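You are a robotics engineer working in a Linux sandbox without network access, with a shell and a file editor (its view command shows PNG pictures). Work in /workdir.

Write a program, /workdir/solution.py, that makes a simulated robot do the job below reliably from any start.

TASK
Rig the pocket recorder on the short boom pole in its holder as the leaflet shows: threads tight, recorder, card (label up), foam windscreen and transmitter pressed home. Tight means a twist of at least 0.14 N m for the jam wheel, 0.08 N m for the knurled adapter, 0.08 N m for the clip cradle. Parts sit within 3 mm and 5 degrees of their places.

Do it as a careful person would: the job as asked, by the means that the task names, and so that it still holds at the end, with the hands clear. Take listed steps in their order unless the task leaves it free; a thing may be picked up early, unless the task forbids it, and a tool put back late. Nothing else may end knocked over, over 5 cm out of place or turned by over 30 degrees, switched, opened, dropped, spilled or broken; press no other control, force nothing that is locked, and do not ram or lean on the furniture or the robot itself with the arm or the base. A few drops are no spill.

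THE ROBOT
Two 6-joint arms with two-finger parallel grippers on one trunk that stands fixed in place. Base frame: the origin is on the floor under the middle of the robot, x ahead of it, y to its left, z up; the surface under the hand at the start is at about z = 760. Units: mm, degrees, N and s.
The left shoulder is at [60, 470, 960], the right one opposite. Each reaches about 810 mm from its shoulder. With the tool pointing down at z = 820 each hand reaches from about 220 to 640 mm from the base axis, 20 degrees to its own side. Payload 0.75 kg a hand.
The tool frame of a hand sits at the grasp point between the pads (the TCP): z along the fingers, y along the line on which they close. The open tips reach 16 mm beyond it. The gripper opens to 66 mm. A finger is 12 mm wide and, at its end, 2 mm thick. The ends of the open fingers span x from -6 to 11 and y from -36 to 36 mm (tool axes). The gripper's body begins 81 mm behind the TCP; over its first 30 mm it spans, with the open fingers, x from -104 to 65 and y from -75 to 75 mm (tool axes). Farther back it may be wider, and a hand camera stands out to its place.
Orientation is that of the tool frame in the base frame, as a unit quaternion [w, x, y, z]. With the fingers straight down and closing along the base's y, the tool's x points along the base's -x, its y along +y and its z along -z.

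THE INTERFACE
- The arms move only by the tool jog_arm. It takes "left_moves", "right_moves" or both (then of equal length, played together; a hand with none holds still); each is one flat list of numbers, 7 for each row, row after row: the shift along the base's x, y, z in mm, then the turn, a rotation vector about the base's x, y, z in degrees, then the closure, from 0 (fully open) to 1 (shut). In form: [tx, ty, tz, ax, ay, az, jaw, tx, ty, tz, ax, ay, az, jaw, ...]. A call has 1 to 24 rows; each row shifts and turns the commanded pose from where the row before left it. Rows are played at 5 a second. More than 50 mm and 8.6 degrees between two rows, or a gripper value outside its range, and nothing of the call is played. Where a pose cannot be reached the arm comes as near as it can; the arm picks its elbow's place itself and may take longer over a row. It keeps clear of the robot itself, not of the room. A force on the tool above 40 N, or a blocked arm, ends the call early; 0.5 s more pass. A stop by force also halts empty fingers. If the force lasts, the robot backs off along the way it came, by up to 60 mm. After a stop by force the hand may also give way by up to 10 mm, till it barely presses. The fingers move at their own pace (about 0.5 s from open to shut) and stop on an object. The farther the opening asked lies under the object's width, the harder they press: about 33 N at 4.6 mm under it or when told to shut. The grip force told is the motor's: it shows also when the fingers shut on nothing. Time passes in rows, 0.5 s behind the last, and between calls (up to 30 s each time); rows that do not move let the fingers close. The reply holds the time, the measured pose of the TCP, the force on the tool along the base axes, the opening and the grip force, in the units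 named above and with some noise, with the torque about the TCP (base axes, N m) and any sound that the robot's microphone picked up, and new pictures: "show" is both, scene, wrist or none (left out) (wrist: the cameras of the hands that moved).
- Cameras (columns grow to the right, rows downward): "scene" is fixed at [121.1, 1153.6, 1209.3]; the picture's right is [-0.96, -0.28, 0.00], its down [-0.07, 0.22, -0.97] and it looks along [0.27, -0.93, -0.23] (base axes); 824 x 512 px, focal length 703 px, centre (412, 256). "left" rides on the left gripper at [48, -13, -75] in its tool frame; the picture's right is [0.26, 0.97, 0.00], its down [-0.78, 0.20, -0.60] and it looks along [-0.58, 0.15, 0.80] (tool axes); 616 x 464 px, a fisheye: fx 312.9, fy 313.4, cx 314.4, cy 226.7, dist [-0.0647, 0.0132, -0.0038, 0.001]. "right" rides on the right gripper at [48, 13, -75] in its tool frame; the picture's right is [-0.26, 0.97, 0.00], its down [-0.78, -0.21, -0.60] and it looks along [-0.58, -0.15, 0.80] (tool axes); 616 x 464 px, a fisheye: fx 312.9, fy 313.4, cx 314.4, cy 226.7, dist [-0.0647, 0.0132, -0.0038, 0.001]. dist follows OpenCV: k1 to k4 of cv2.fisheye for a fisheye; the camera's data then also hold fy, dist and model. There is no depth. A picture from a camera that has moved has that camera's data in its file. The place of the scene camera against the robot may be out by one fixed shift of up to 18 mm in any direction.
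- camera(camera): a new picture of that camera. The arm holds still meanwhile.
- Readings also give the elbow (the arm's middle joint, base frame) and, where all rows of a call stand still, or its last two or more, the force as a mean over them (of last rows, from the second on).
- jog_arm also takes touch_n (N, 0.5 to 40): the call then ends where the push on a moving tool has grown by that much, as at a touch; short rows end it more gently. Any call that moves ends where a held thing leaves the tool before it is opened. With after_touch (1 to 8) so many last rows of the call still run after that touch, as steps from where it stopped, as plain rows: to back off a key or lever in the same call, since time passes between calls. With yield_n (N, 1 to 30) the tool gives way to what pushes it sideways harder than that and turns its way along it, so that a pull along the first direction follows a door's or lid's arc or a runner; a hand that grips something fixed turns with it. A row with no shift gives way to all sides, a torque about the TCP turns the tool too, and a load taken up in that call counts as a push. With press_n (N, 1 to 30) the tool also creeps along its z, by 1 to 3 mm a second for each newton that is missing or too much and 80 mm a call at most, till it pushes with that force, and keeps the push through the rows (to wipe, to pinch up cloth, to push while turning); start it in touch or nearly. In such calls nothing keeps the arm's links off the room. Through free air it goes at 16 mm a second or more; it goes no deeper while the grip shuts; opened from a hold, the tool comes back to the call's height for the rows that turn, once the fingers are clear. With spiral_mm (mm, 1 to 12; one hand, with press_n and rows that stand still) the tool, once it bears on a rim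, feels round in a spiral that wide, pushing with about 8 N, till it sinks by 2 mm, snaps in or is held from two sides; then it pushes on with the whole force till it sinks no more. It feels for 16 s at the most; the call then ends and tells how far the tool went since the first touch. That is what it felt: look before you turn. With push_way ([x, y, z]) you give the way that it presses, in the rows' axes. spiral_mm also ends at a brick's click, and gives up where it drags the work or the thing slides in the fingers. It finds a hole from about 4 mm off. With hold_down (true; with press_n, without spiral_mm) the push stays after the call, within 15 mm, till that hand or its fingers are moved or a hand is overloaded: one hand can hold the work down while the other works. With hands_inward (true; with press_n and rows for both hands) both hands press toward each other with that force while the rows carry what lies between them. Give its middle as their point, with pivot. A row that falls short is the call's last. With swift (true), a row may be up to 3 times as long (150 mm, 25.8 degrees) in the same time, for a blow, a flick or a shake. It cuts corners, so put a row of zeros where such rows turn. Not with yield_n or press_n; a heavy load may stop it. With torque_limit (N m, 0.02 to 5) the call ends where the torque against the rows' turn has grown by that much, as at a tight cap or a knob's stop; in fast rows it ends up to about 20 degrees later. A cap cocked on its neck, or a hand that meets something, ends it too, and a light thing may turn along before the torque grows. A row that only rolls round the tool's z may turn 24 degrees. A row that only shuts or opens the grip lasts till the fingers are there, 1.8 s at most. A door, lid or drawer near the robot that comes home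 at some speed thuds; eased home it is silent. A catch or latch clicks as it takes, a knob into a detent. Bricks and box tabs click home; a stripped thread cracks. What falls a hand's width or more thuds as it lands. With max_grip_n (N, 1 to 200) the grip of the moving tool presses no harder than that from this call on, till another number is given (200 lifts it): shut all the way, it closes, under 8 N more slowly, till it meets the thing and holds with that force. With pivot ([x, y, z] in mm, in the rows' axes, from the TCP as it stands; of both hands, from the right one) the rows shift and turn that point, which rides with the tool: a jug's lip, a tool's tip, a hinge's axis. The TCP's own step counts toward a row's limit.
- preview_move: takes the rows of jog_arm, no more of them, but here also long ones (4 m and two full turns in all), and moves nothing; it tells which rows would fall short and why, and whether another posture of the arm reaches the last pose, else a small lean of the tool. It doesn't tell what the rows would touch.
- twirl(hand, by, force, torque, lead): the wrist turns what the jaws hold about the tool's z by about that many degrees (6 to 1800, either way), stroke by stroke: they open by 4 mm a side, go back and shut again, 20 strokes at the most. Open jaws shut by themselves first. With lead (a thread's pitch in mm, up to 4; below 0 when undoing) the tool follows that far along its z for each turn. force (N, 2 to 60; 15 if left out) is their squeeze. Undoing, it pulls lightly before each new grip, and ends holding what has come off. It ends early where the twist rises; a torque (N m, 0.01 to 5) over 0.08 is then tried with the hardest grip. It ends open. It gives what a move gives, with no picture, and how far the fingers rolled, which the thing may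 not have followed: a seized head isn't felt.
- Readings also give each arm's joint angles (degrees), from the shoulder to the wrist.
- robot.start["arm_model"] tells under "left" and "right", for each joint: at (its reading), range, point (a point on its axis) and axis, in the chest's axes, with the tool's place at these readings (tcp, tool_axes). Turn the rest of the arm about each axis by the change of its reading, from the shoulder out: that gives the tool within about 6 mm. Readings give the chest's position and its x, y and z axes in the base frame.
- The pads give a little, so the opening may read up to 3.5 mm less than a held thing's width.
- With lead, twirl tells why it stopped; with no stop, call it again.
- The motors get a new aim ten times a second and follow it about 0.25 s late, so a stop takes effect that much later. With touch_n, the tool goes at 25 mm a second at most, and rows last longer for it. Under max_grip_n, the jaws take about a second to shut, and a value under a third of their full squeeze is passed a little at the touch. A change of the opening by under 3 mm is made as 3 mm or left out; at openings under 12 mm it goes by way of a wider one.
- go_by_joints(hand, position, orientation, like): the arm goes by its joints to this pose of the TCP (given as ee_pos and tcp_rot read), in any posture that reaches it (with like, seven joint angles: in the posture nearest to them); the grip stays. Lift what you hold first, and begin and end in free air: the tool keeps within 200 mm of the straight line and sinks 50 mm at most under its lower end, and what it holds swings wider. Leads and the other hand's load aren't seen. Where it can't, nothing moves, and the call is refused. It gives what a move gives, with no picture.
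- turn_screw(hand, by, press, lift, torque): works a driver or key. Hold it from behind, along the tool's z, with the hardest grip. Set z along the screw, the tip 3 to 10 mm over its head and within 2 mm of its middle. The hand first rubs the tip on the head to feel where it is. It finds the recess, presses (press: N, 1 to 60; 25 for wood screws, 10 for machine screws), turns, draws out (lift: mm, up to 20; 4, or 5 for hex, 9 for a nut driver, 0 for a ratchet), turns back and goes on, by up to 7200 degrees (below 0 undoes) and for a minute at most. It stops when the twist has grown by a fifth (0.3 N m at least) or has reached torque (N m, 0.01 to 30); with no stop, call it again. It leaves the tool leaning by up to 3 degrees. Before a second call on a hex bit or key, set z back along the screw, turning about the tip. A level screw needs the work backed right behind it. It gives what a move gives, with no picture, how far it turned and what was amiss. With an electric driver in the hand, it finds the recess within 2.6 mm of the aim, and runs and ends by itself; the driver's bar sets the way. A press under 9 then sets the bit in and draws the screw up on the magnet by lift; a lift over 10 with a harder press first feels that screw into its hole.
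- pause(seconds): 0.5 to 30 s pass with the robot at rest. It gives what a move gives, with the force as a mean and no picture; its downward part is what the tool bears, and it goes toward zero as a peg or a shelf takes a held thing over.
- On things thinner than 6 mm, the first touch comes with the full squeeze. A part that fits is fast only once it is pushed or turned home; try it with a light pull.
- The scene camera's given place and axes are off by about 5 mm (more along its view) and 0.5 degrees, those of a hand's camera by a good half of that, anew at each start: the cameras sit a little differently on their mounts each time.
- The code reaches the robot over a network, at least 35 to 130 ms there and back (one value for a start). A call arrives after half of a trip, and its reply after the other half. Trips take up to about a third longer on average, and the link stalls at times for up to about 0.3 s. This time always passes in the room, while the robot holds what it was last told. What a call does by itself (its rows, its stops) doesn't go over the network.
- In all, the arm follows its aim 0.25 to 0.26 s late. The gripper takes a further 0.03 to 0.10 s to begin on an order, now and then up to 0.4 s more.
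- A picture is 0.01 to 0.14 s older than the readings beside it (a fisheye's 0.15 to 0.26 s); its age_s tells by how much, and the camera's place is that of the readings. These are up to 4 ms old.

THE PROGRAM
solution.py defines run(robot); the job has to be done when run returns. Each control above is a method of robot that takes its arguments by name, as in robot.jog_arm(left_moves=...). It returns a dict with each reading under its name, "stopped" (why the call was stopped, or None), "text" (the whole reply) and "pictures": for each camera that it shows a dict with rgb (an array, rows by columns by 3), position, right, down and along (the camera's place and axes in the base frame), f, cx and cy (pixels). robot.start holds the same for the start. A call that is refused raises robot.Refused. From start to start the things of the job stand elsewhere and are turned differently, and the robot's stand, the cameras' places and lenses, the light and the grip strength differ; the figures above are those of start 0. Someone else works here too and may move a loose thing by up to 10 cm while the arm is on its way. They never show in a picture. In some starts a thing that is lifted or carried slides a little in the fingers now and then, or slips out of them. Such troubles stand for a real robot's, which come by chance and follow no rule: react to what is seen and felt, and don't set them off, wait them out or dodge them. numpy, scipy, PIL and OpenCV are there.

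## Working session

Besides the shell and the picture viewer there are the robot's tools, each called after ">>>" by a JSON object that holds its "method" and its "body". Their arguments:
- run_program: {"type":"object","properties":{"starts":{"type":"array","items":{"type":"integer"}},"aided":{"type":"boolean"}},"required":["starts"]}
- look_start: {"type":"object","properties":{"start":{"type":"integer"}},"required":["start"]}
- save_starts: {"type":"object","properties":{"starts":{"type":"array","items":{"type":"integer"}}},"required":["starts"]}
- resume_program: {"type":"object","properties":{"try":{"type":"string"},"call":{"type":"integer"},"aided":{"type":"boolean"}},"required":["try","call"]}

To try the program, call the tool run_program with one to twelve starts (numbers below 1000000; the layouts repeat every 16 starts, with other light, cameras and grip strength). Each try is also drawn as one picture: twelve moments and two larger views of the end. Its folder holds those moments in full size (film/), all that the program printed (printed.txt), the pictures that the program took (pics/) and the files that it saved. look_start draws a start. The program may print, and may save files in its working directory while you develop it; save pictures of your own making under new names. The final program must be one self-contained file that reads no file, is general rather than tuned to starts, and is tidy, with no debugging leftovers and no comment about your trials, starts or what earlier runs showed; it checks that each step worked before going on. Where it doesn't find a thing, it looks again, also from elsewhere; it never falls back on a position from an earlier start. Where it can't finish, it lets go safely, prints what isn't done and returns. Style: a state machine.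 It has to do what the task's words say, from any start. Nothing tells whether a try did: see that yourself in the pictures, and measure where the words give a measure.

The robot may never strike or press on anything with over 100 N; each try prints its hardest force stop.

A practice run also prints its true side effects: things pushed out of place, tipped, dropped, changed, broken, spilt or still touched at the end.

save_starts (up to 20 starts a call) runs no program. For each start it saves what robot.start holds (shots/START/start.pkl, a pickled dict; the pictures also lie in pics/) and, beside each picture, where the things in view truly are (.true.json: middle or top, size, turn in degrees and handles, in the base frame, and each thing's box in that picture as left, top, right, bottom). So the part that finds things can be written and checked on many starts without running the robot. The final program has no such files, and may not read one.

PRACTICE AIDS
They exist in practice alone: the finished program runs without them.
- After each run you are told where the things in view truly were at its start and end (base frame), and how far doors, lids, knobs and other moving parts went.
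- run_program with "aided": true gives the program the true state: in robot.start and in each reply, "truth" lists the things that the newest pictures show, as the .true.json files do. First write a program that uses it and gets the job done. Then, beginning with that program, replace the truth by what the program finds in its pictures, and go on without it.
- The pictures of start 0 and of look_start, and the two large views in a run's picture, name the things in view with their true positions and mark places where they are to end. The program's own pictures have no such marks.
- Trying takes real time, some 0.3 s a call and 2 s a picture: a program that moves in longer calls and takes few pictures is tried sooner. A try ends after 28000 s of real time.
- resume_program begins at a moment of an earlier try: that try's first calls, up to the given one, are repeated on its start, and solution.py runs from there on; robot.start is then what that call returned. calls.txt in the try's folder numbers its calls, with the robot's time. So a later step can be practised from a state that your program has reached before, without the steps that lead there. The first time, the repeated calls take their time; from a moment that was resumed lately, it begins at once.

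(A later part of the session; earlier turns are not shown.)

```bash
cd /workdir/src; cat 30_*.py 40_*.py 45_*.py
```

```text
# ----------------------------------------------------------------------------------------------------------------------
# Calibration: from joint readings to the true places of tool and camera
# ----------------------------------------------------------------------------------------------------------------------
def nominal_mount(side):
    mirror = 1.0 if side == "right" else -1.0
    along = unit([-0.58, -0.153 * mirror, 0.80])
    right = unit([-0.255 * mirror, 0.967, 0.0])
    right = unit(right - along * (right @ along))
    return pose((48.4, 12.7 * mirror, -75.0), np.column_stack([right, np.cross(along, right), along]))


def small_steps(first, second):
    """Shift and small turn from one frame to another in the outer axes, for arrays of frames."""
    change = second[..., :3, :3] @ np.swapaxes(first[..., :3, :3], -1, -2)
    skew = np.stack([change[..., 2, 1] - change[..., 1, 2], change[..., 0, 2] - change[..., 2, 0],
                     change[..., 1, 0] - change[..., 0, 1]], axis=-1)
    return np.concatenate([second[..., :3, 3] - first[..., :3, 3], np.degrees(skew / 2)], axis=-1)


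def gravity_levers(q):
    """How far upper arm, forearm and hand reach out level, as shares of their lengths."""
    upper, fore, roll, pitch = np.radians([q[..., 1] + 11.0, q[..., 1] + q[..., 2], q[..., 3], q[..., 4]])
    hand = np.sin(fore) * np.cos(roll) * np.cos(pitch) + np.cos(fore) * np.sin(pitch)
    return np.sin(upper), np.sin(fore), hand


class Calibration:
    """Terms: place of the board (3), joint offsets (6), sag under gravity (3), seat of the camera on the tool (6)."""
    SPREAD = np.array([30.0, 30.0, 10.0] + [2.0] * 6 + [0.3] * 3 + [4.0] * 3 + [0.5] * 3)
    SCATTER = np.array([0.4] * 3 + [0.08] * 3)

    def __init__(self, kinematics, side, board):
        self.kinematics, self.nominal = kinematics, nominal_mount(side)
        self.expected = np.r_[board, np.zeros(15)]
        self.terms = self.expected.copy()
        self.sightings, self.seats = [], []
        self.mount = self.nominal
        self.latest = None

    def bend(self, q, terms):
        upper, fore, hand = gravity_levers(q)
        none = np.zeros_like(upper)
        return terms[3:9] + np.stack([none, terms[9] * (upper + 0.6 * fore), terms[10] * fore, none,
                                      terms[11] * hand, none], axis=-1)

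    def modelled(self, q, terms):
        return pose(-terms[:3]) @ self.kinematics.forward(q + self.bend(q, terms))

    def remainder(self, q):
        """What the model missed in the latest picture, fading with the change of posture."""
        if self.latest is None:
            return np.eye(4)
        then, place, step = self.latest
        step = step * math.exp(-(norm(q - then) / 25.0) ** 2)
        return pose(place + step[:3], turn(step[3:])) @ pose(-place)

    def tool(self, q):
        return self.remainder(q) @ self.modelled(q, self.terms)

    def joints(self, frames):
        """The readings at which the tool truly has these frames (without the remainder)."""
        q = self.kinematics.backward(shifted(frames, self.terms[:3]))
        return q - self.bend(q, self.terms)

    def add_sighting(self, q, camera, information):
        spread = np.linalg.inv(information + 1e-3 * np.eye(6))
        self.sightings.append((q, camera, np.linalg.cholesky(np.linalg.inv(spread + np.diag(self.SCATTER ** 2))).T))
        self.refit()
        modelled = self.modelled(q, self.terms) @ self.mount
        missed = small_steps(modelled, camera)
        share = np.diag(self.SCATTER ** 2) @ np.linalg.inv(spread + np.diag(self.SCATTER ** 2))
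        self.latest = q, modelled[:3, 3], share @ missed

    def add_seat(self, mount, information):
        spread = np.linalg.inv(information + 1e-3 * np.eye(6)) + np.diag((self.SCATTER * [1, 1, 1, 3, 3, 3]) ** 2)
        self.seats.append((mount, np.linalg.cholesky(np.linalg.inv(spread)).T))
        self.refit()

    def seated(self, terms):
        return pose(self.nominal[:3, 3] + terms[12:15], turn(terms[15:]) @ self.nominal[:3, :3])

    def misfits(self, terms):
        mount = self.seated(terms)
        rows = [white @ small_steps(seen, mount) for seen, white in self.seats]
        if self.sightings:
            q, seen, white = (np.array(column) for column in zip(*self.sightings))
            rows += list((white @ small_steps(seen, self.modelled(q, terms) @ mount)[..., None])[..., 0])
        return np.array(rows)

    def refit(self):
        for _ in range(3):
            error, slope = jacobian(self.misfits, self.terms)
            weight = 1.0 / (1.0 + (norm(error) / 6.0) ** 2) if len(self.sightings) > 3 else np.ones(len(error))
            weighted = (slope * weight[:, None, None]).reshape(-1, len(self.terms))
            prior = 1.0 / self.SPREAD ** 2
            self.terms = self.terms - np.linalg.solve(
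                weighted.T @ slope.reshape(weighted.shape) + np.diag(prior),
                weighted.T @ error.ravel() + prior * (self.terms - self.expected))
        self.mount = self.seated(self.terms)
# ----------------------------------------------------------------------------------------------------------------------
# Shapes of the parts, as convex pieces and flat marks
# ----------------------------------------------------------------------------------------------------------------------
def corners(x, y, z):
    return np.array([(a, b, c) for a in x for b in y for c in z], float)


def rounded(x, y, z, radius):
    """Points on a box with rounded edges."""
    ways = unit(corners((0, 1, 2.4), (0, 1, 2.4), (0, 1, 2.4))[1:])
    low, high = np.array([x, y, z], float).T
    signs = corners((-1, 1), (-1, 1), (-1, 1))
    centres = (low + high) / 2 + signs * ((high - low) / 2 - radius)
    return np.unique((centres[:, None] + radius * signs[:, None] * ways).reshape(-1, 3).round(3), axis=0)


def ring(radius, centre, axis=2, count=32):
    angle = np.linspace(0, 2 * np.pi, count, endpoint=False)
    circle = np.stack([np.cos(angle), np.sin(angle), 0 * angle], axis=1)
    return radius * np.roll(circle, (axis + 1) % 3, axis=1) + centre


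def lathe(*profile):
    """Points of a body of revolution about z, from (radius, height) pairs."""
    return np.vstack([ring(radius, (0, 0, height)) for radius, height in profile])


class Piece:
    """A convex solid, or with `facing` a flat mark that shows from one side. `tint` names its colour, if it has one."""

    def __init__(self, points, tint, facing=None):
        self.points, self.tint, self.facing = np.asarray(points, float), tint, facing
        self.centre = self.points.mean(axis=0)
        if facing is None:
            hull = ConvexHull(self.points)
            self.points = self.points[hull.vertices]
            self.planes = np.unique(hull.equations.round(4), axis=0)

    def outline(self, eye):
        """The corners of the outline as seen from a point, counter-clockwise."""
        view = unit(self.centre - eye)
        if self.facing is not None and view @ self.facing > -0.2:
            return self.points[:0]
        side = unit(np.cross(view, EX if abs(view[0]) < 0.8 else EY))
        local = (self.points - eye) @ np.column_stack([side, np.cross(view, side), view])
        spots = local[:, :2] / np.maximum(local[:, 2:], 1.0)
        return self.points[cv2.convexHull((1000 * spots).astype(np.float32), returnPoints=False)[:, 0]]

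    def covers(self, eye, points, margin):
        """Which points lie within or behind this solid, grown by a margin."""
        start = self.planes[:, :3] @ eye + self.planes[:, 3] - margin
        rate = (points - eye) @ self.planes[:, :3].T
        with np.errstate(divide="ignore", invalid="ignore"):
            crossing = -start / rate
        enter = np.where(rate < 0, crossing, 0.0).max(axis=1)
        leave = np.where(rate > 0, crossing, 1.0).min(axis=1)
        return enter < np.minimum(leave, 1.0)


def moved(pieces, frame):
    return [Piece(apply(frame, piece.points), piece.tint, None if piece.facing is None else frame[:3, :3] @ piece.facing)
            for piece in pieces]


def mirrored(points):
    points = np.array(points, float)
    return np.vstack([points, points * (-1, 1, 1)])


def slab(outline, low, high):
    return np.array([(x, y, z) for x, y in outline for z in (low, high)], float)


WHEEL_HEIGHT, ADAPTER_BODY, ADAPTER_HEIGHT = 9.2, 16.8, 23.6
STUD_SHOULDER, STUD_TOP = 85.7, 101.2
CRADLE_FLOOR = 19.5
SLOT = np.array([26.0, 23.4, 16.1])
JACK = np.array([0.0, -55.1, 18.2])
PORT_MARKS = {"card": [Piece(SLOT + corners((0.1,), (-13.5, 13.5), (-2.3, 2.3)), "dark", EX)],
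              "transmitter": [Piece(ring(2.2, JACK - 0.1 * EY, axis=1), "dark", -EY)]}

SHAPES = {
    # Origin on the board, below the stud.
    "stud": [Piece(lathe((4.8, STUD_SHOULDER), (4.8, STUD_TOP)), "any"),
             Piece(lathe((8.5, 56.4), (8.5, STUD_SHOULDER - 0.7), (7.8, STUD_SHOULDER)), "any"),
             Piece(ring(4.7, (0, 0, STUD_TOP)), "any", EZ),
             Piece(rounded((-10.5, 10.5), (-13.7, 13.7), (28.4, 56.4), 3.5), "dark")],
    "holder": [Piece(corners((-54.5, 54.5), (-54, 310), (0, 8)), "dark"),
               Piece(np.vstack([ring(16, (0, y, 42.5), axis=1) for y in (225, 375)]), "dark"),
               Piece(np.vstack([ring(12, (0, y, 42.5), axis=1) for y in (-13, 225)]), "dark"),
               Piece(lathe((8.5, 8), (8.5, STUD_TOP)), "any")],
    # Origin in the middle of the lower face.
    "wheel": [Piece(lathe((22.9, 0), (23.95, 1), (23.95, WHEEL_HEIGHT - 1), (22.9, WHEEL_HEIGHT)), "red"),
              Piece(ring(4.9, (0, 0, WHEEL_HEIGHT)), "any", EZ), Piece(ring(4.9, (0, 0, 0)), "any", -EZ)],
    # Origin in the mouth of the bore, z toward the screw.
    "adapter": [Piece(lathe((8.5, 0), (9.1, 0.6), (9.1, ADAPTER_BODY - 0.6), (8.5, ADAPTER_BODY)), "brass"),
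                Piece(lathe((3.0, ADAPTER_BODY), (3.0, ADAPTER_HEIGHT)), "steel"),
                Piece(ring(4.8, (0, 0, 0)), "dark", -EZ), Piece(ring(8.9, (0, 0, ADAPTER_BODY)), "brass", EZ)],
    # Origin in the mouth of the threaded boss, y toward the nose.
    "cradle": [Piece(mirrored(slab([(29.2, -49.6), (29.2, -16), (16.5, 42), (15.2, 44.3), (12.3, 45.5)],
                                   CRADLE_FLOOR - 3.5, CRADLE_FLOOR)), "dark"),
               Piece(corners((27.2, 29.2), (-49.6, -16), (CRADLE_FLOOR - 3.5, 38.5)), "dark"),
               Piece(corners((-27.2, -29.2), (-49.6, -16), (CRADLE_FLOOR - 3.5, 38.5)), "dark"),
               Piece(corners((-29.2, 29.2), (-49.6, -47.4), (CRADLE_FLOOR - 3.5, CRADLE_FLOOR + 4)), "dark"),
               Piece(lathe((10, 0), (10, CRADLE_FLOOR - 3)), "dark")],
    # Origin in the middle of the underside, y toward the microphones.
    "recorder": [Piece(rounded((-26, 26), (-55.1, 55.1), (0, 30.2), 3.9), "pale"),
                 Piece(corners((-19.5, 19.5), (55, 59.5), (4, 26)), "dark"),
                 Piece(corners((-19, 19), (59.5, 80), (5, 25)), None),
                 Piece(corners((-20.9, 20.9), (13.6, 41.3), (30.4,)), "dark", EZ),
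                 Piece(corners((-18.3, 18.3), (16.2, 38.8), (30.5,)), "bright", EZ),
                 Piece(ring(6.5, (0, -3.75, 30.5)), "red", EZ)]
    + [Piece(ring(4.1, (x, -21.85, 30.5)), "dark", EZ) for x in (-14.05, 0, 14.05)]
    + PORT_MARKS["card"] + PORT_MARKS["transmitter"],
    # Origin in the middle of the leading edge, which goes in along -z; the label faces +y.
    "card": [Piece(corners((-12, 12), (-1.05, 1.05), (0, 32)), "brass")],
    # Origin in the middle of the mouth, which goes on along -z.
    "foam": [Piece(np.maximum(rounded((-29.2, 29.2), (-21.3, 21.3), (-3, 46.5), 12), (-99, -99, 0)), "pale"),
             Piece(corners((-20.5, 20.5), (-12, 12), (-0.1,)), "dark", -EZ)],
    # Origin at the tip of the plug, which goes in along -z.
    "transmitter": [Piece(rounded((-10, 10), (-8.1, 8.1), (13.8, 53.9), 2.3), "blue"),
                    Piece(lathe((0.8, 0), (1.6, 1.5), (1.6, 13.8)), "steel")],
}
WIDTHS = {"wheel": 47.0, "adapter": 18.0, "cradle": 58.4, "recorder": 52.0, "card": 2.1, "foam": 58.0,
          "transmitter": 20.0}
FINGER = [np.array([(-0.8, 0, 14.8), (8.8, 0, 14.8), (-0.8, 1.8, 14.8), (8.8, 1.8, 14.8), (-27.2, 7.5, -57.6),
                    (21, 5, -37), (19.2, 25, -37), (-27.2, 26, -57.6)]),
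          np.vstack([ring(8.3, (19.6, y, -49.8), axis=1, count=12) for y in (5.7, 26.5)]),
          corners((-27, 24), (6, 30), (-56, -81))]


def held_pieces(name, gap):
    """Foam squashes in the grip; seen end on, the adapter's knurled side mirrors what lies below and gives no edge."""
    if name == "foam":
        return moved(SHAPES[name], np.diag([min(1.0, (gap + 1.4) / WIDTHS[name]), 1.0, 1.0, 1.0]))
    if name == "adapter":
        return [Piece(SHAPES[name][0].points, None)] + SHAPES[name][1:]
    return SHAPES[name]


def finger_pieces(gap):
    return [Piece((points + (0, gap / 2, 0)) * (1, side, 1), "dark") for points in FINGER for side in (-1, 1)]
# ----------------------------------------------------------------------------------------------------------------------
# Fitting shapes to pictures
# ----------------------------------------------------------------------------------------------------------------------
def step_up(value, low, high):
    return np.clip((value - low) / (high - low), 0.0, 1.0)


def tint_share(colour, tint):
    """How well colours (scaled so that the board has its usual green) match a tint, from 0 to 1."""
    red, green, blue = np.moveaxis(np.log(colour + 4.0), -1, 0)
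    grey = (1 - step_up(green - np.maximum(red, blue), 0.07, 0.16)) * (1 - step_up(np.abs(red - blue), 0.25, 0.45))
    if tint == "red":
        return step_up(red - green, 0.15, 0.4) * step_up(blue - green, -0.5, -0.25)
    if tint == "brass":
        return step_up(green - blue, 0.33, 0.6) * step_up(green - red, -0.45, -0.3)
    if tint == "blue":
        return step_up(blue - red, 0.25, 0.5) * step_up(blue - green, 0.0, 0.15)
    if tint == "pale":
        return 0.3 * step_up(green, 3.2, 3.8) + 0.7 * grey * step_up(green, 3.6, 4.2)
    if tint == "steel":
        return 0.3 + 0.7 * grey
    if tint == "dark":
        return np.maximum(1 - step_up(green, 4.0, 5.0), 0.6 * grey * (1 - step_up(green, 5.0, 5.3)))
    if tint == "bright":
        return step_up(green, 4.0, 5.0)
    return np.ones_like(red)


def dense(polygon, eye, spacing):
    """Points along a closed polygon, so many radians apart as seen from a point, and the directions there."""
    sides, sights = np.roll(polygon, -1, axis=0) - polygon, unit(polygon - eye)
    lengths = norm(np.roll(sights, -1, axis=0) - sights) + 1e-9
    ends = np.cumsum(lengths)
    places = np.arange(max(8, int(ends[-1] / spacing))) + 0.5
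    places *= ends[-1] / len(places)
    index = np.searchsorted(ends, places)
    return polygon[index] + sides[index] * (1.0 - (ends[index] - places) / lengths[index])[:, None], unit(sides[index])


def paint(picture, pieces, frame, grow=0):
    """Mask of the pixels that solid pieces cover."""
    mask = np.zeros(picture.hidden.shape, np.uint8)
    eye = apply(inverse(frame), picture.frame[:3, 3])
    for piece in pieces:
        if piece.facing is None:
            outline = piece.outline(eye)
            sides = np.roll(outline, -1, axis=0) - outline
            points = (outline[:, None] + sides[:, None] * np.linspace(0, 1, 6, endpoint=False)[:, None]).reshape(-1, 3)
            cv2.fillPoly(mask, [picture.pixels(apply(frame, points)).round().astype(np.int32)], 1)
    return cv2.dilate(mask, np.ones((2 * grow + 1, 2 * grow + 1), np.uint8))


class Edges:
    """The visible outline of a shape in one picture, and the edges that the picture shows near it."""

    def __init__(self, picture, pieces, frame, reach, covers=()):
        eye = apply(inverse(frame), picture.frame[:3, 3])
        points, ways, owners = [np.zeros((0, 3))], [np.zeros((0, 3))], [np.zeros(0, int)]
        for index, piece in enumerate(pieces):
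            outline = piece.outline(eye)
            if len(outline) < 3 or piece.tint is None:
                continue
            spots, along = dense(outline, eye, 2.5 / picture.focal[0])
            free = np.ones(len(spots), bool)
            for other in pieces:
                if other is not piece and other.facing is None:
                    free &= ~other.covers(eye, spots, -0.3)
            points.append(spots[free])
            ways.append(along[free])
            owners.append(np.full(free.sum(), index))
        points, ways, owners = np.vstack(points), np.vstack(ways), np.concatenate(owners)
        self.whole = len(points)
        self.picture, self.count = picture, 0
        if not self.whole:
            return
        world = apply(frame, points)
        pixels = picture.pixels(world)
        free = picture.shows(pixels) & (world[:, 2] > -0.5)
        for others, place in covers:
            back = inverse(place)
            for other in others:
                if other.facing is None:
                    free &= ~other.covers(apply(back, picture.frame[:3, 3]), apply(back, world), 0.5)
        self.points, self.owners, self.pixels = points[free], owners[free], pixels[free]
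        self.count = int(free.sum())
        if not self.count:
            return
        tangent = unit(picture.pixels(apply(frame, self.points + 0.1 * ways[free])) - self.pixels)
        self.normals = np.stack([tangent[:, 1], -tangent[:, 0]], axis=1)
        self.search(pieces, tangent, reach)

    def search(self, pieces, tangent, reach):
        steps = np.arange(-reach - 2.0, reach + 2.01, 0.5)
        line = self.pixels[:, None] + steps[:, None] * self.normals[:, None]
        colour = sum(self.picture.sample(self.picture.soft, line + k * tangent[:, None]) for k in (-1, 0, 1)) / 3
        share = np.ones(colour.shape[:2])
        plain = np.zeros(self.count, bool)
        for index in np.unique(self.owners):
            mine = self.owners == index
            share[mine] = tint_share(colour[mine], pieces[index].tint)
            plain[mine] = pieces[index].tint == "any"
        level = np.sqrt(colour)
        change = norm(level[:, 5:-3] - level[:, 3:-5])
        inside, outside = share[:, :-8], share[:, 8:]
        fitting = np.where(plain[:, None], 1.0, inside * (1.0 - 0.75 * outside))
        peak = np.zeros(change.shape, bool)
        peak[:, 1:-1] = (change[:, 1:-1] >= change[:, :-2]) & (change[:, 1:-1] > change[:, 2:])
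        strength = peak * np.minimum(np.sqrt(change / 1.2), 1.3) * step_up(change, 0.1, 0.3) * fitting
        strength *= self.picture.sample(self.picture.hidden, line[:, 4:-4], cv2.INTER_NEAREST) == 0
        best = np.clip((strength * np.exp(-(steps[4:-4] / reach) ** 2)).argmax(axis=1), 1, change.shape[1] - 2)
        rows = np.arange(self.count)
        before, here, after = (change[rows, best + k] for k in (-1, 0, 1))
        self.offset = steps[4:-4][best] + 0.25 * np.clip((before - after) / (before - 2 * here + after - 1e-6), -1, 1)
        self.strength = np.minimum(strength[rows, best], 1.0)

    def slopes(self, frame):
        """Pixels that each point moves outward for a shift (mm) or turn (degrees) in the shape's own axes."""
        moves = np.concatenate([np.broadcast_to(np.eye(3), (self.count, 3, 3)),
                                np.radians(np.cross(np.eye(3), self.points[:, None]))], axis=1)
        pixels = self.picture.pixels(apply(frame, self.points[:, None] + 0.05 * moves))
        return ((pixels - self.pixels[:, None]) * self.normals[:, None]).sum(axis=2) / 0.05


class Fit:
    """A shape's pose from one or more pictures. `spread` is the 6 x 6 covariance of the guess in the shape's axes."""

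    def __init__(self, pictures, pieces, guess, spread, reaches=(10, 7, 5, 3, 2, 2), covers=()):
        self.frame, self.spread, self.quality, self.seen = guess, spread, 0.0, 0.0
        prior = np.linalg.inv(spread)
        for reach in reaches:
            views = [Edges(picture, pieces, self.frame, reach, covers) for picture in pictures]
            views = [view for view in views if view.count >= 8]
            if not views:
                self.quality = self.seen = 0.0
                return
            slope = np.vstack([view.slopes(self.frame) for view in views])
            offset = np.concatenate([view.offset for view in views])
            strength = np.concatenate([view.strength for view in views])
            away, step = step_to(guess, self.frame), np.zeros(6)
            for scale in (0.8 * reach, 0.5 * reach, 0.35 * reach, 0.35 * reach):
                weight = strength / (1 + ((offset - slope @ step) / scale) ** 2) ** 2 / (0.35 * reach + 0.3) ** 2
                information = (slope * weight[:, None]).T @ slope + prior
                step = np.linalg.solve(information, (slope * weight[:, None]).T @ offset - prior @ away)
            self.frame, self.spread = nudged(self.frame, step), np.linalg.inv(information)
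            self.quality = float(np.mean(np.minimum(2 * strength, 1.0) * np.exp(-(offset - slope @ step) ** 2)))
            self.seen = max(view.count / view.whole for view in views)
            self.count = len(offset)


def loose(shift, turning):
    """Covariance from spreads along and about a shape's axes."""
    return np.diag(np.r_[np.broadcast_to(shift, 3), np.broadcast_to(turning, 3)].astype(float) ** 2)


def loose_in_world(frame, shift, turning):
    """The same from spreads along and about the board's axes."""
    both = np.kron(np.eye(2), frame[:3, :3])
    return both.T @ loose(shift, turning) @ both
```

```bash
cd /workdir/src; cat 48_*.py 50_*.py 55_*.py
```

```text
# ----------------------------------------------------------------------------------------------------------------------
# Finding the parts that lie about
# ----------------------------------------------------------------------------------------------------------------------
TABLE_LEVEL, CARD_STAND = -11.0, 2.2
TAIL_DOWN = about(0, -20.5)[:, 2]
UPS = {"holder": [EZ], "wheel": [EZ], "adapter": [EY, EZ], "cradle": [TAIL_DOWN, EZ], "recorder": [EZ],
       "card": [EZ], "foam": [EY], "transmitter": [EY]}
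CELL = 4.0
MAP = np.stack(np.meshgrid(np.arange(-152.0, 156.0, CELL), np.arange(-540.0, 540.0, CELL), indexing="ij"), axis=-1)


FRONTS = {"card": (np.array([0.0, 1.05, 21.0]), EY), "foam": (np.zeros(3), -EZ)}


def shows_front(name, picture, frame):
    """Whether the card shows white print, or the foam a mouth that is darker than its lip, on the expected side."""
    def colours(*spans):
        return picture.sample(picture.soft, picture.pixels(apply(frame, FRONTS[name][0] + corners(*spans))))

    if name == "card":
        face = colours(np.arange(-8, 9), (0,), np.arange(-7, 7))
        note('front', np.mean(face[:, 2] > 0.55 * face[:, 1]))
        return np.mean(face[:, 2] > 0.55 * face[:, 1]) > 0.1
    mouth, lip = (np.median(colours(np.arange(-14, 15, 2), rows, (0,))) for rows in (np.arange(-2, 10), (-14, -15, -16)))
    note('front', mouth, lip)
    return mouth < 0.8 * lip


def solid_points(name):
    return np.vstack([piece.points for piece in SHAPES[name] if piece.facing is None])


def middle_of(name):
    points = solid_points(name)
    return (points.min(axis=0) + points.max(axis=0)) / 2


def resting(name, up, places, yaws):
    """Frames of a part that lies with one of its directions up and its middle over given places."""
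    axis = np.cross(up, EZ)
    rotation = turn((unit(axis) if norm(axis) > 1e-6 else EX) * math.degrees(math.acos(np.clip(up[2], -1.0, 1.0))))
    middle = rotation @ middle_of(name)
    lying = pose((-middle[0], -middle[1], -(solid_points(name) @ rotation[2]).min()), rotation)
    places = np.asarray(places, float)
    level = np.where((np.abs(places) < BOARD_HALF + 5).all(axis=-1), 0.0, TABLE_LEVEL)
    if name == "card" and up[2] > 0.9:
        level = level + CARD_STAND
    return pose(np.concatenate([places, level[..., None]], axis=-1), about(2, yaws)) @ lying


def squared_up(name, frame):
    """The frame of a round part that lies on its side, rolled so that its y points up."""
    if name != "adapter" or abs(frame[2, 2]) > 0.7:
        return frame
    side = unit(np.cross(EZ, frame[:3, 2]))
    return pose(frame[:3, 3], np.column_stack([side, np.cross(frame[:3, 2], side), frame[:3, 2]]))


def inner_points(name, count=70):
    """Points spread through the pieces that have a part's main colour."""
    points = solid_points(name)
    cloud = np.random.default_rng(0).uniform(points.min(axis=0), points.max(axis=0), (60 * count, 3))
    inside = [(cloud @ piece.planes[:, :3].T + piece.planes[:, 3] < 0).all(axis=1)
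              for piece in SHAPES[name] if piece.facing is None and piece.tint in (None, SHAPES[name][0].tint)]
    return cloud[np.any(inside, axis=0)][:count]


class Evidence:
    """How much the pictures agree that there is something of a given colour at a point."""

    def __init__(self, pictures, likeness, covers):
        self.pictures, self.layers = pictures, []
        for picture in pictures:
            known = picture.hidden.copy()
            for pieces, frame in covers:
                known |= paint(picture, pieces, frame, 3)
            self.layers.append(np.dstack([likeness(picture.soft), 1.0 - known]).astype(np.float32))

    def weighed(self, points):
        total, weights = np.zeros(points.shape[:-1]), np.zeros(points.shape[:-1])
        for picture, layer in zip(self.pictures, self.layers):
            pixels = picture.pixels(points)
            share, free = np.moveaxis(picture.sample(layer, pixels), -1, 0)
            sight = picture.frame[:3, 3] - points
            weight = free * picture.shows(pixels) * np.maximum(unit(sight)[..., 2] - 0.25, 0.0) * (250.0 / norm(sight)) ** 2
            total, weights = total + share * weight, weights + weight
        return total, weights

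    def at(self, points):
        total, weights = self.weighed(points)
        return total / (weights + 0.05)

    def level(self, height):
        return self.at(np.dstack([MAP, np.full(MAP.shape[:2], height)])).astype(np.float32)


def main_colour(name):
    tint = SHAPES[name][0].tint
    if tint == "pale":
        return lambda colour: np.maximum(tint_share(colour, tint) - 0.3, 0.0) / 0.7
    if tint == "dark":
        return lambda colour: tint_share(colour, tint) * ~(is_green(colour) | is_wood(colour))
    return lambda colour: tint_share(colour, tint)


def best_views(pictures, point, count):
    """The pictures that show a point largest."""
    shown = [picture for picture in pictures if picture.shows(picture.pixels([point]))[0]]
    return sorted(shown, key=lambda picture: norm(picture.frame[:3, 3] - point))[:count]


def lying_spread(frame, shift=5.0, yaw=10.0):
    return loose_in_world(frame, (shift, shift, 1.0), (1.5, 1.5, yaw))


def search(name, pictures, covers, near=None, radius=1e3):
    """The best fit of a part to the blobs of its colour; its `merit` is over 0.3 or so for the real thing."""
    evidence, inner = Evidence(pictures, main_colour(name), covers), inner_points(name)
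    lying = apply(resting(name, UPS[name][0], (0.0, 0.0), 0.0), inner)
    size = np.sqrt(np.prod(np.ptp(lying[:, :2], axis=0) + 4.0)) / CELL
    chart = evidence.level(lying[:, 2].mean())
    chart = cv2.GaussianBlur(chart, (0, 0), 0.25 * size) - 0.7 * cv2.GaussianBlur(chart, (0, 0), 0.9 * size)
    if near is not None:
        chart[norm(MAP - near[:2]) > radius] = 0.0
    steps = np.linspace(-1.0, 1.0, 5) * (2.0 + 0.6 * size)
    offsets, yaws = corners(steps, steps, (0,))[:, :2], np.arange(0.0, 360.0, 360.0 if name == "wheel" else 15.0)
    fits = []
    for _ in range(4):
        cell = np.unravel_index(chart.argmax(), chart.shape)
        if chart[cell] < 0.08 or (fits and max(fit.merit for fit in fits) > 0.55):
            break
        chart[norm(MAP - MAP[cell]) < 0.8 * size * CELL + 8.0] = 0.0
        views = best_views(pictures, np.r_[MAP[cell], lying[:, 2].mean()], 4)
        for up in UPS[name]:
            frames = resting(name, up, (MAP[cell] + offsets)[None], yaws[:, None])
            scores = evidence.at(apply(frames.reshape(-1, 4, 4), inner)).mean(axis=1).reshape(frames.shape[:2])
            tops = scores.max(axis=1)
            for _ in range(4):
                index = tops.argmax()
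                if tops[index] < max(0.25, 0.8 * scores.max()):
                    break
                tops[np.abs(wrap(yaws - yaws[index])) < 50.0] = 0.0
                guess = frames[index, scores[index].argmax()]
                fit = Fit(views, SHAPES[name], guess, lying_spread(guess, 6.0, 15.0), (14, 10, 7, 5, 3, 2, 2), covers)
                fit.merit = fit.quality * min(1.0, 1.5 * evidence.at(apply(fit.frame, inner)).mean(), 2.5 * fit.seen)
                fits.append(fit)
    return max(fits, key=lambda fit: fit.merit, default=None)


def find_holder(pictures):
    """The holder lies along the board: match its footprint, then fit the stud."""
    chart = Evidence(pictures, main_colour("holder"), ()).level(8.0)
    plate = SHAPES["holder"][0]
    size = (np.ptp(plate.points, axis=0)[:2] / CELL).round().astype(int) | 1
    sums = [cv2.boxFilter(chart, -1, (int(size[1] + rim), int(size[0] + rim)), normalize=False) for rim in (0, 8)]
    score = (2.5 * sums[0] - 1.5 * sums[1]) * (np.abs(MAP) < BOARD_HALF).all(axis=2)
    guess = pose(np.r_[MAP[np.unravel_index(score.argmax(), score.shape)] - plate.centre[:2], 0.0])
    return Fit(pictures, SHAPES["holder"], guess, loose((6, 6, 0.3), (0.2, 0.2, 1.0)), (14, 10, 7, 5, 3, 2))


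def find_blocks(pictures, covers):
    """Boxes round the wooden blocks that stand on the board."""
    chart = Evidence(pictures, lambda c: 1.0 * (c[..., 0] > c[..., 1]) * (c[..., 1] > 1.12 * c[..., 2]), covers).level(8.0)
    solid = (chart > 0.6) & (np.abs(MAP) < BOARD_HALF - 14).all(axis=2)
    count, labels = cv2.connectedComponents(solid.astype(np.uint8))
    spots = [MAP[labels == label] for label in range(1, count)]
    return boxes_at(np.eye(4), [np.c_[np.r_[cells.min(axis=0) - 2, 0], np.r_[cells.max(axis=0) + 2, 16]]
                                for cells in spots if len(cells) > 5])
# ----------------------------------------------------------------------------------------------------------------------
# What the arms must keep clear of
# ----------------------------------------------------------------------------------------------------------------------
BOUNDS = {"wheel": [((-24, 24), (-10, 10), (0, 9.5)), ((-10, 10), (-24, 24), (0, 9.5)), ((-19, 19), (-19, 19), (0, 9.5))],
          "adapter": [((-9, 9), (-9, 9), (0, 24))],
          "cradle": [((-29.5, 29.5), (-50, -16), (16, 39)), ((-26, 26), (-16, 15), (0, 20)),
                     ((-20, 20), (15, 46), (16, 20))],
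          "recorder": [((-26, 26), (-55, 55), (0, 31)), ((-21, 21), (55, 82), (3, 27))],
          "card": [((-12, 12), (-1, 1), (0, 32))],
          "foam": [((-29, 29), (-21, 21), (0, 47))],
          "transmitter": [((-10, 10), (-8, 8), (14, 54)), ((-2, 2), (-2, 2), (0, 14))],
          "holder": [((-55, 55), (-54, 310), (0, 8.5)), ((-17, 17), (-14, 120), (0, 59)), ((-22, 22), (120, 376), (0, 62))],
          "stud": [((-8.5, 8.5), (-8.5, 8.5), (50, STUD_SHOULDER)), ((-5, 5), (-5, 5), (50, STUD_TOP))]}


def boxes_at(frame, spans):
    """Boxes as (frame of the middle, half sizes)."""
    return [(frame @ pose(np.mean(span, axis=1)), np.ptp(span, axis=1) / 2.0) for span in spans]


def surroundings(board):
    """Table, the things behind the board with the leaning leaflet, and the robot's own stand."""
    return (boxes_at(np.eye(4), [((-2000, 2000), (-2000, 2000), (-200, 0)), ((142, 900), (-2000, 2000), (0, 108))])
            + boxes_at(pose((150, 0, 0), about(1, 18)), [((0, 400), (30, 600), (0, 290))])
            + boxes_at(pose(-board), [((-300, 190), (-700, 700), (0, 790)), ((-60, 170), (-580, -360), (0, 900)),
                                      ((-60, 170), (360, 580), (0, 900))]))


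def hand_balls(gap):
    """Balls (x, y, z, radius) in the tool frame that enclose fingers, body and cameras."""
    half = gap / 2
    fingers = [(0.3, half + 1, 14.5, 1.2), (7.7, half + 1, 14.5, 1.2), (-1, half + 3, 7, 2.7), (8, half + 3, 7, 2.7),
               (-2, half + 5, -1, 4.2), (8, half + 5, -1, 4.2), (-5, half + 8, -14, 6.5), (9, half + 8, -14, 6.5),
               (-10, half + 13, -32, 10), (10, half + 13, -32, 10), (-16, half + 17, -56, 13), (17, half + 16, -52, 13),
               (0, 58, -98, 22), (0, 25, -98, 24), (48, 12, -86, 19)]
    body = [(45, 0, -112, 24), (-82, 0, -104, 25), (-85, 0, -130, 30), (-45, 0, -115, 30), (0, 0, -140, 42),
            (0, 0, -200, 45)]
    return np.array(fingers + [(x, -y, z, r) for x, y, z, r in fingers] + body)


def load_balls(name, seat):
    """Small balls along the edges of a held part, in the tool frame."""
    points = np.vstack([corners(*((low, (low + high) / 2, high) for low, high in span)) for span in BOUNDS[name]])
    return np.c_[apply(seat, points), np.zeros(len(points))]


def clearance(points, radii, boxes):
    """Least gap between sets of balls (... x n x 3) and boxes."""
    least = np.full(points.shape[:-2], 1e3)
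    for frame, half in boxes:
        beyond = np.abs((points - frame[:3, 3]) @ frame[:3, :3]) - half
        gap = norm(np.maximum(beyond, 0.0)) + np.minimum(beyond.max(axis=-1), 0.0) - radii
        least = np.minimum(least, gap.min(axis=-1))
    return least


def room_for(frames, balls, boxes):
    return clearance(apply(frames, balls[:, :3]), balls[:, 3], boxes)
# ----------------------------------------------------------------------------------------------------------------------
# One arm with its gripper and camera
# ----------------------------------------------------------------------------------------------------------------------
OPEN = 66.0


def sag(q):
    """How far the command must lie from a posture to hold it against gravity."""
    upper, fore, _ = gravity_levers(q)
    none = np.zeros_like(upper)
    return np.stack([none, -0.95 * upper - 0.58 * fore, -0.55 * fore, none, none, none], axis=-1)


def row_between(first, second):
    return np.r_[second[:3, 3] - first[:3, 3], turn_of(second[:3, :3] @ first[:3, :3].T)]


def tolerances(way, across, along, angle):
    """The matrix that scales an error (shift and turn) by what may be missed across a way, along it and in angle."""
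    metric = np.eye(6) / angle
    metric[:3, :3] = np.outer(way, way) / along + (np.eye(3) - np.outer(way, way)) / across
    return metric


class Hand:
    """Friction gives each joint a dead band round its command; every move takes that band up ahead of the joint."""
    PLAY = np.array([0.25, 0.65, 0.52, 0.23, 0.12, 0.28])
    STIFFNESS = np.array([1.2, 3.0, 4.5, 1.8, 1.6, 1.0])
    JUMPINESS = 0.2

    def __init__(self, robot, side, board):
        self.robot, self.side = robot, side
        self.kinematics = Kinematics(robot.start["arm_model"][side], robot.start["chest position"])
        self.calibration = Calibration(self.kinematics, side, board)
        self.read(robot.start)
        self.aim = self.q + sag(self.q)
        self.jaw = OPEN
        self.squeeze = 200.0
        self.gain = np.ones(3, np.float32)
        self.load, self.seat = None, np.eye(4)

    def read(self, reply):
        self.time = reply["time"]
        self.q = self.kinematics.read(reply, self.side)
        self.gap = reply[self.side + "_finger_gap"]
        self.pinch = reply[self.side + "_finger_force"]
        self.force = np.array(reply[self.side + "_ft_force"])
        self.moment = np.array(reply[self.side + "_moment"])
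        self.stopped, self.text = reply.get("stopped"), reply.get("text", "")

    @property
    def tool(self):
        return self.calibration.tool(self.q)

    @property
    def part(self):
        return self.tool @ self.seat

    @property
    def twist(self):
        """The torque against a clockwise turn about the vertical, with the friction of the last joint."""
        return (self.moment @ self.tool[:3, 2]) / self.tool[2, 2]

    def joints(self, frames):
        """Readings for tool frames near the present posture, with what the latest picture showed."""
        return self.calibration.joints(inverse(self.calibration.remainder(self.q)) @ frames)

    def send(self, aims, jaws, **options):
        """Play commanded postures, one to a row (more where a row would be too long). True if all were played."""
        steps, last = [], self.aim
        for aim, jaw in zip(aims, jaws):
            row = row_between(*self.kinematics.forward(np.array([last, aim])))
            count = int(max(norm(row[:3]) / 44.0, norm(row[3:]) / 8.0, np.abs(aim - last).max() / 14.0)) + 1
            steps += [(last + (aim - last) * (k + 1) / count, jaw) for k in range(count)]
            last = aim
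        for first in range(0, len(steps), 24):
            part = steps[first:first + 24]
            postures = np.array([self.aim] + [aim for aim, _ in part])
            frames = self.kinematics.forward(postures)
            rows = [np.r_[row_between(a, b), np.clip(1.0 - jaw / OPEN, 0.0, 1.0)]
                    for a, b, (_, jaw) in zip(frames, frames[1:], part)]
            reply = self.robot.jog_arm(**{self.side + "_moves": [float(x) for x in np.ravel(rows)]}, **options)
            self.read(reply)
            self.aim, self.jaw = part[-1]
            cut_short = self.stopped or "as far as the arm can" in self.text
            if cut_short:
                self.aim = self.q.copy()
            if self.load and not self.holds(self.load):
                raise Dropped("the %s slipped out of the fingers" % self.load)
            if cut_short:
                return False
        return True

    def holds(self, name):
        """Whether the opening of the shut fingers is that for a part."""
        least = {"card": 0.4, "foam": 22.0}.get(name, WIDTHS[name] - 6.0)
        return least < self.gap < WIDTHS[name] + 3.5

    def strain(self, point, forces):
        """How far the command must run ahead of the joints for a point of the tool to push with these forces."""
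        slope = jacobian(lambda q: apply(self.calibration.tool(q), point), self.q)[1]
        return np.degrees(np.asarray(forces, float) @ slope / 1000.0) / self.STIFFNESS

    def follow(self, path, jaw=None, free=True, rest=0, strain=0.0, **options):
        """Pass through postures, one to a row. In `free` air the outcome corrects what is known of the command."""
        jaw = self.jaw if jaw is None else jaw
        path = np.vstack([self.q, path])
        strain = np.broadcast_to(strain, path[1:].shape)
        ways, anchor, way = [], self.q, np.zeros(6)
        for q in path[1:]:
            moving = np.abs(q - anchor) > 0.1
            way, anchor = np.where(moving, np.sign(q - anchor), way), np.where(moving, q, anchor)
            ways.append(way)
        aims = list(path[1:] + sag(path[1:]) + np.array(ways) * self.PLAY + strain)
        aims = [self.q + sag(self.q) + 0.7 * ways[0] * self.PLAY + strain[0]] + aims + aims[-1:] * rest
        done = self.send(aims, [jaw] * len(aims), **options)
        if done and free:
            offset = self.aim - self.q - sag(self.q)
            went = way * (self.q - path[0]) > 0.15
            lash = np.where(went | (np.ptp(path, axis=0) > 2.0), way * self.PLAY, np.clip(offset, -self.PLAY, self.PLAY))
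            self.aim = self.aim + 0.7 * (lash - offset)
        return done

    def line(self, goal, step=10.0, angle=4.0):
        """Postures along the straight way of the tool to a frame."""
        start = self.tool
        change = step_to(start, goal)
        count = int(max(norm(change[:3]) / step, norm(change[3:]) / angle)) + 1
        return self.joints(np.array([nudged(start, change * (k + 1) / count) for k in range(count)]))

    def slide(self, goal, step=10.0, **options):
        path = self.line(goal, step)
        if self.kinematics.slack(path).min() < -8.0:
            raise Trouble("out of reach")
        return self.follow(path, **options)

    def miss(self, goal, point):
        return small_steps(self.tool @ pose(point), goal @ pose(point))

    def steering(self, point, metric, errors):
        """Joint steps that undo errors of a point of the tool. The large joints jerk, so few of them are used."""
        here = self.tool @ pose(point)
        slope = metric @ jacobian(lambda q: small_steps(here, self.calibration.tool(q) @ pose(point)), self.q)[1]
        errors, choices = np.atleast_2d(errors) @ metric, []
        for used in corners((0, 1), (0, 1), (0, 1)):
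            part = slope * np.r_[used, 1, 1, 1]
            steps = errors @ part @ np.linalg.inv(part.T @ part + 0.05 * np.eye(6))
            jerks = (norm(part.T[:3]) ** 2).sum() * self.JUMPINESS ** 2 / 2
            choices.append((np.mean(norm(errors - steps @ part.T) ** 2) + jerks, steps))
        return min(choices, key=lambda choice: choice[0])[1]

    def settle(self, goal, point=np.zeros(3), way=EZ, across=0.8, along=1.5, angle=1.5, tries=6):
        """Bring a point of the tool to its place within the tolerances across and along a way."""
        metric = tolerances(way, across, along, angle)
        for _ in range(tries):
            error = self.miss(goal, point)
            if norm(metric @ error) < 1.2:
                return True
            if not self.follow(self.q + self.steering(point, metric, error), rest=1):
                return False
        return norm(metric @ self.miss(goal, point)) < 2.0

    def plunge(self, goal, point, way, circles=(), force=0.0):
        """Press a point of the tool along a way toward its place, then rub round it in circles of these radii."""
        error = self.miss(goal, point)
        side = unit(np.cross(way, EX if abs(way[0]) < 0.8 else EY))
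        rubs = [np.r_[radius * turn(way * angle) @ side, 0, 0, 0] for radius in circles for angle in range(0, 360, 45)]
        errors = np.array([0.5 * error, error] + [error + rub for rub in rubs] + [error] * bool(rubs))
        return self.follow(self.q + self.steering(point, tolerances(way, 0.4, 1.5, 2.0), errors), free=False, rest=1,
                           strain=self.strain(point, force * way))

    def push(self, goal, point, way, force, lead=1.5):
        """Push a point of the tool along the line that leads to its place, with about that force."""
        ahead = self.miss(goal, point)[:3] @ way
        target = self.joints(shifted(goal, (lead - ahead) * way))
        self.follow([target], free=False, rest=2, strain=self.strain(point, force * way))
        return self.miss(goal, point)[:3] @ way

    def relax(self):
        """Stop pushing on whatever the tool touches."""
        self.follow([self.q], free=False)

    def wait(self, rows=1, **options):
        return self.send([self.aim] * rows, [self.jaw] * rows, **options)

    def grip(self, jaw, squeeze=200.0):
        """Work the fingers and wait until they stand."""
        self.jaw = jaw
        options = {} if squeeze == self.squeeze else {"max_grip_n": squeeze}
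        self.squeeze = squeeze
        for _ in range(4):
            before = self.gap
            self.wait(2, **options)
            pressing = jaw < self.gap and self.pinch > 0.7 * min(squeeze, 22.0)
            if pressing or abs(self.gap - jaw) < 1.5 or abs(self.gap - before) < 0.4:
                break

    def look(self, cells=0):
        """A picture with the camera's true pose: from the grid where it shows, else from the joints."""
        self.wait(2)
        picture = Picture(self.robot.camera(camera=self.side)["pictures"][self.side])
        picture.frame = self.tool @ self.calibration.mount
        picture.fingers = picture.hidden = paint(picture, finger_pieces(self.gap), self.tool, 14 if cells else 3)
        if self.load:
            picture.hidden = picture.hidden | paint(picture, SHAPES[self.load], self.tool @ self.seat, 8)
        green = is_green(picture.soft) & (picture.hidden == 0)
        if green.sum() > 8000:
            self.gain = (BOARD_GREEN / np.median(picture.soft[green], axis=0)).astype(np.float32)
        grid = GridFit(picture, picture.frame)
        if grid.solve(cells):
            doubt = 1.0 + 2.0 * (len(self.calibration.sightings) < 6)
            away = small_steps(picture.frame, grid.frame)
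            if cells or (norm(away[:3]) < 5.0 * doubt and norm(away[3:]) < 1.5 * doubt):
                self.calibration.add_sighting(self.q, grid.frame, grid.information)
                picture.frame, picture.located = self.tool @ self.calibration.mount, True
                if grid.support > 400:
                    picture.frame = grid.frame
        picture.soft = picture.soft * self.gain
        picture.hidden = picture.fingers
        picture.tool = picture.frame @ inverse(self.calibration.mount)
        return picture

    def find_fingers(self, picture):
        """Learn from the edges of the open fingers how the camera sits on the tool."""
        masked, picture.hidden = picture.hidden, np.zeros_like(picture.hidden)
        camera = inverse(self.calibration.mount)
        fingers = [Piece(apply(camera, piece.points), "dark") for piece in finger_pieces(self.gap)[:2]]
        fit = Fit([picture], fingers, picture.frame, loose(4.0, 0.5), (24, 16, 10, 6, 4, 3, 2, 2))
        picture.hidden = masked
        if fit.quality > 0.3:
            mount = inverse(fit.frame @ camera) @ picture.frame
            axes = np.kron(np.eye(2), mount[:3, :3])
            self.calibration.add_seat(mount, axes @ np.linalg.inv(fit.spread) @ axes.T)
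        return fit
```

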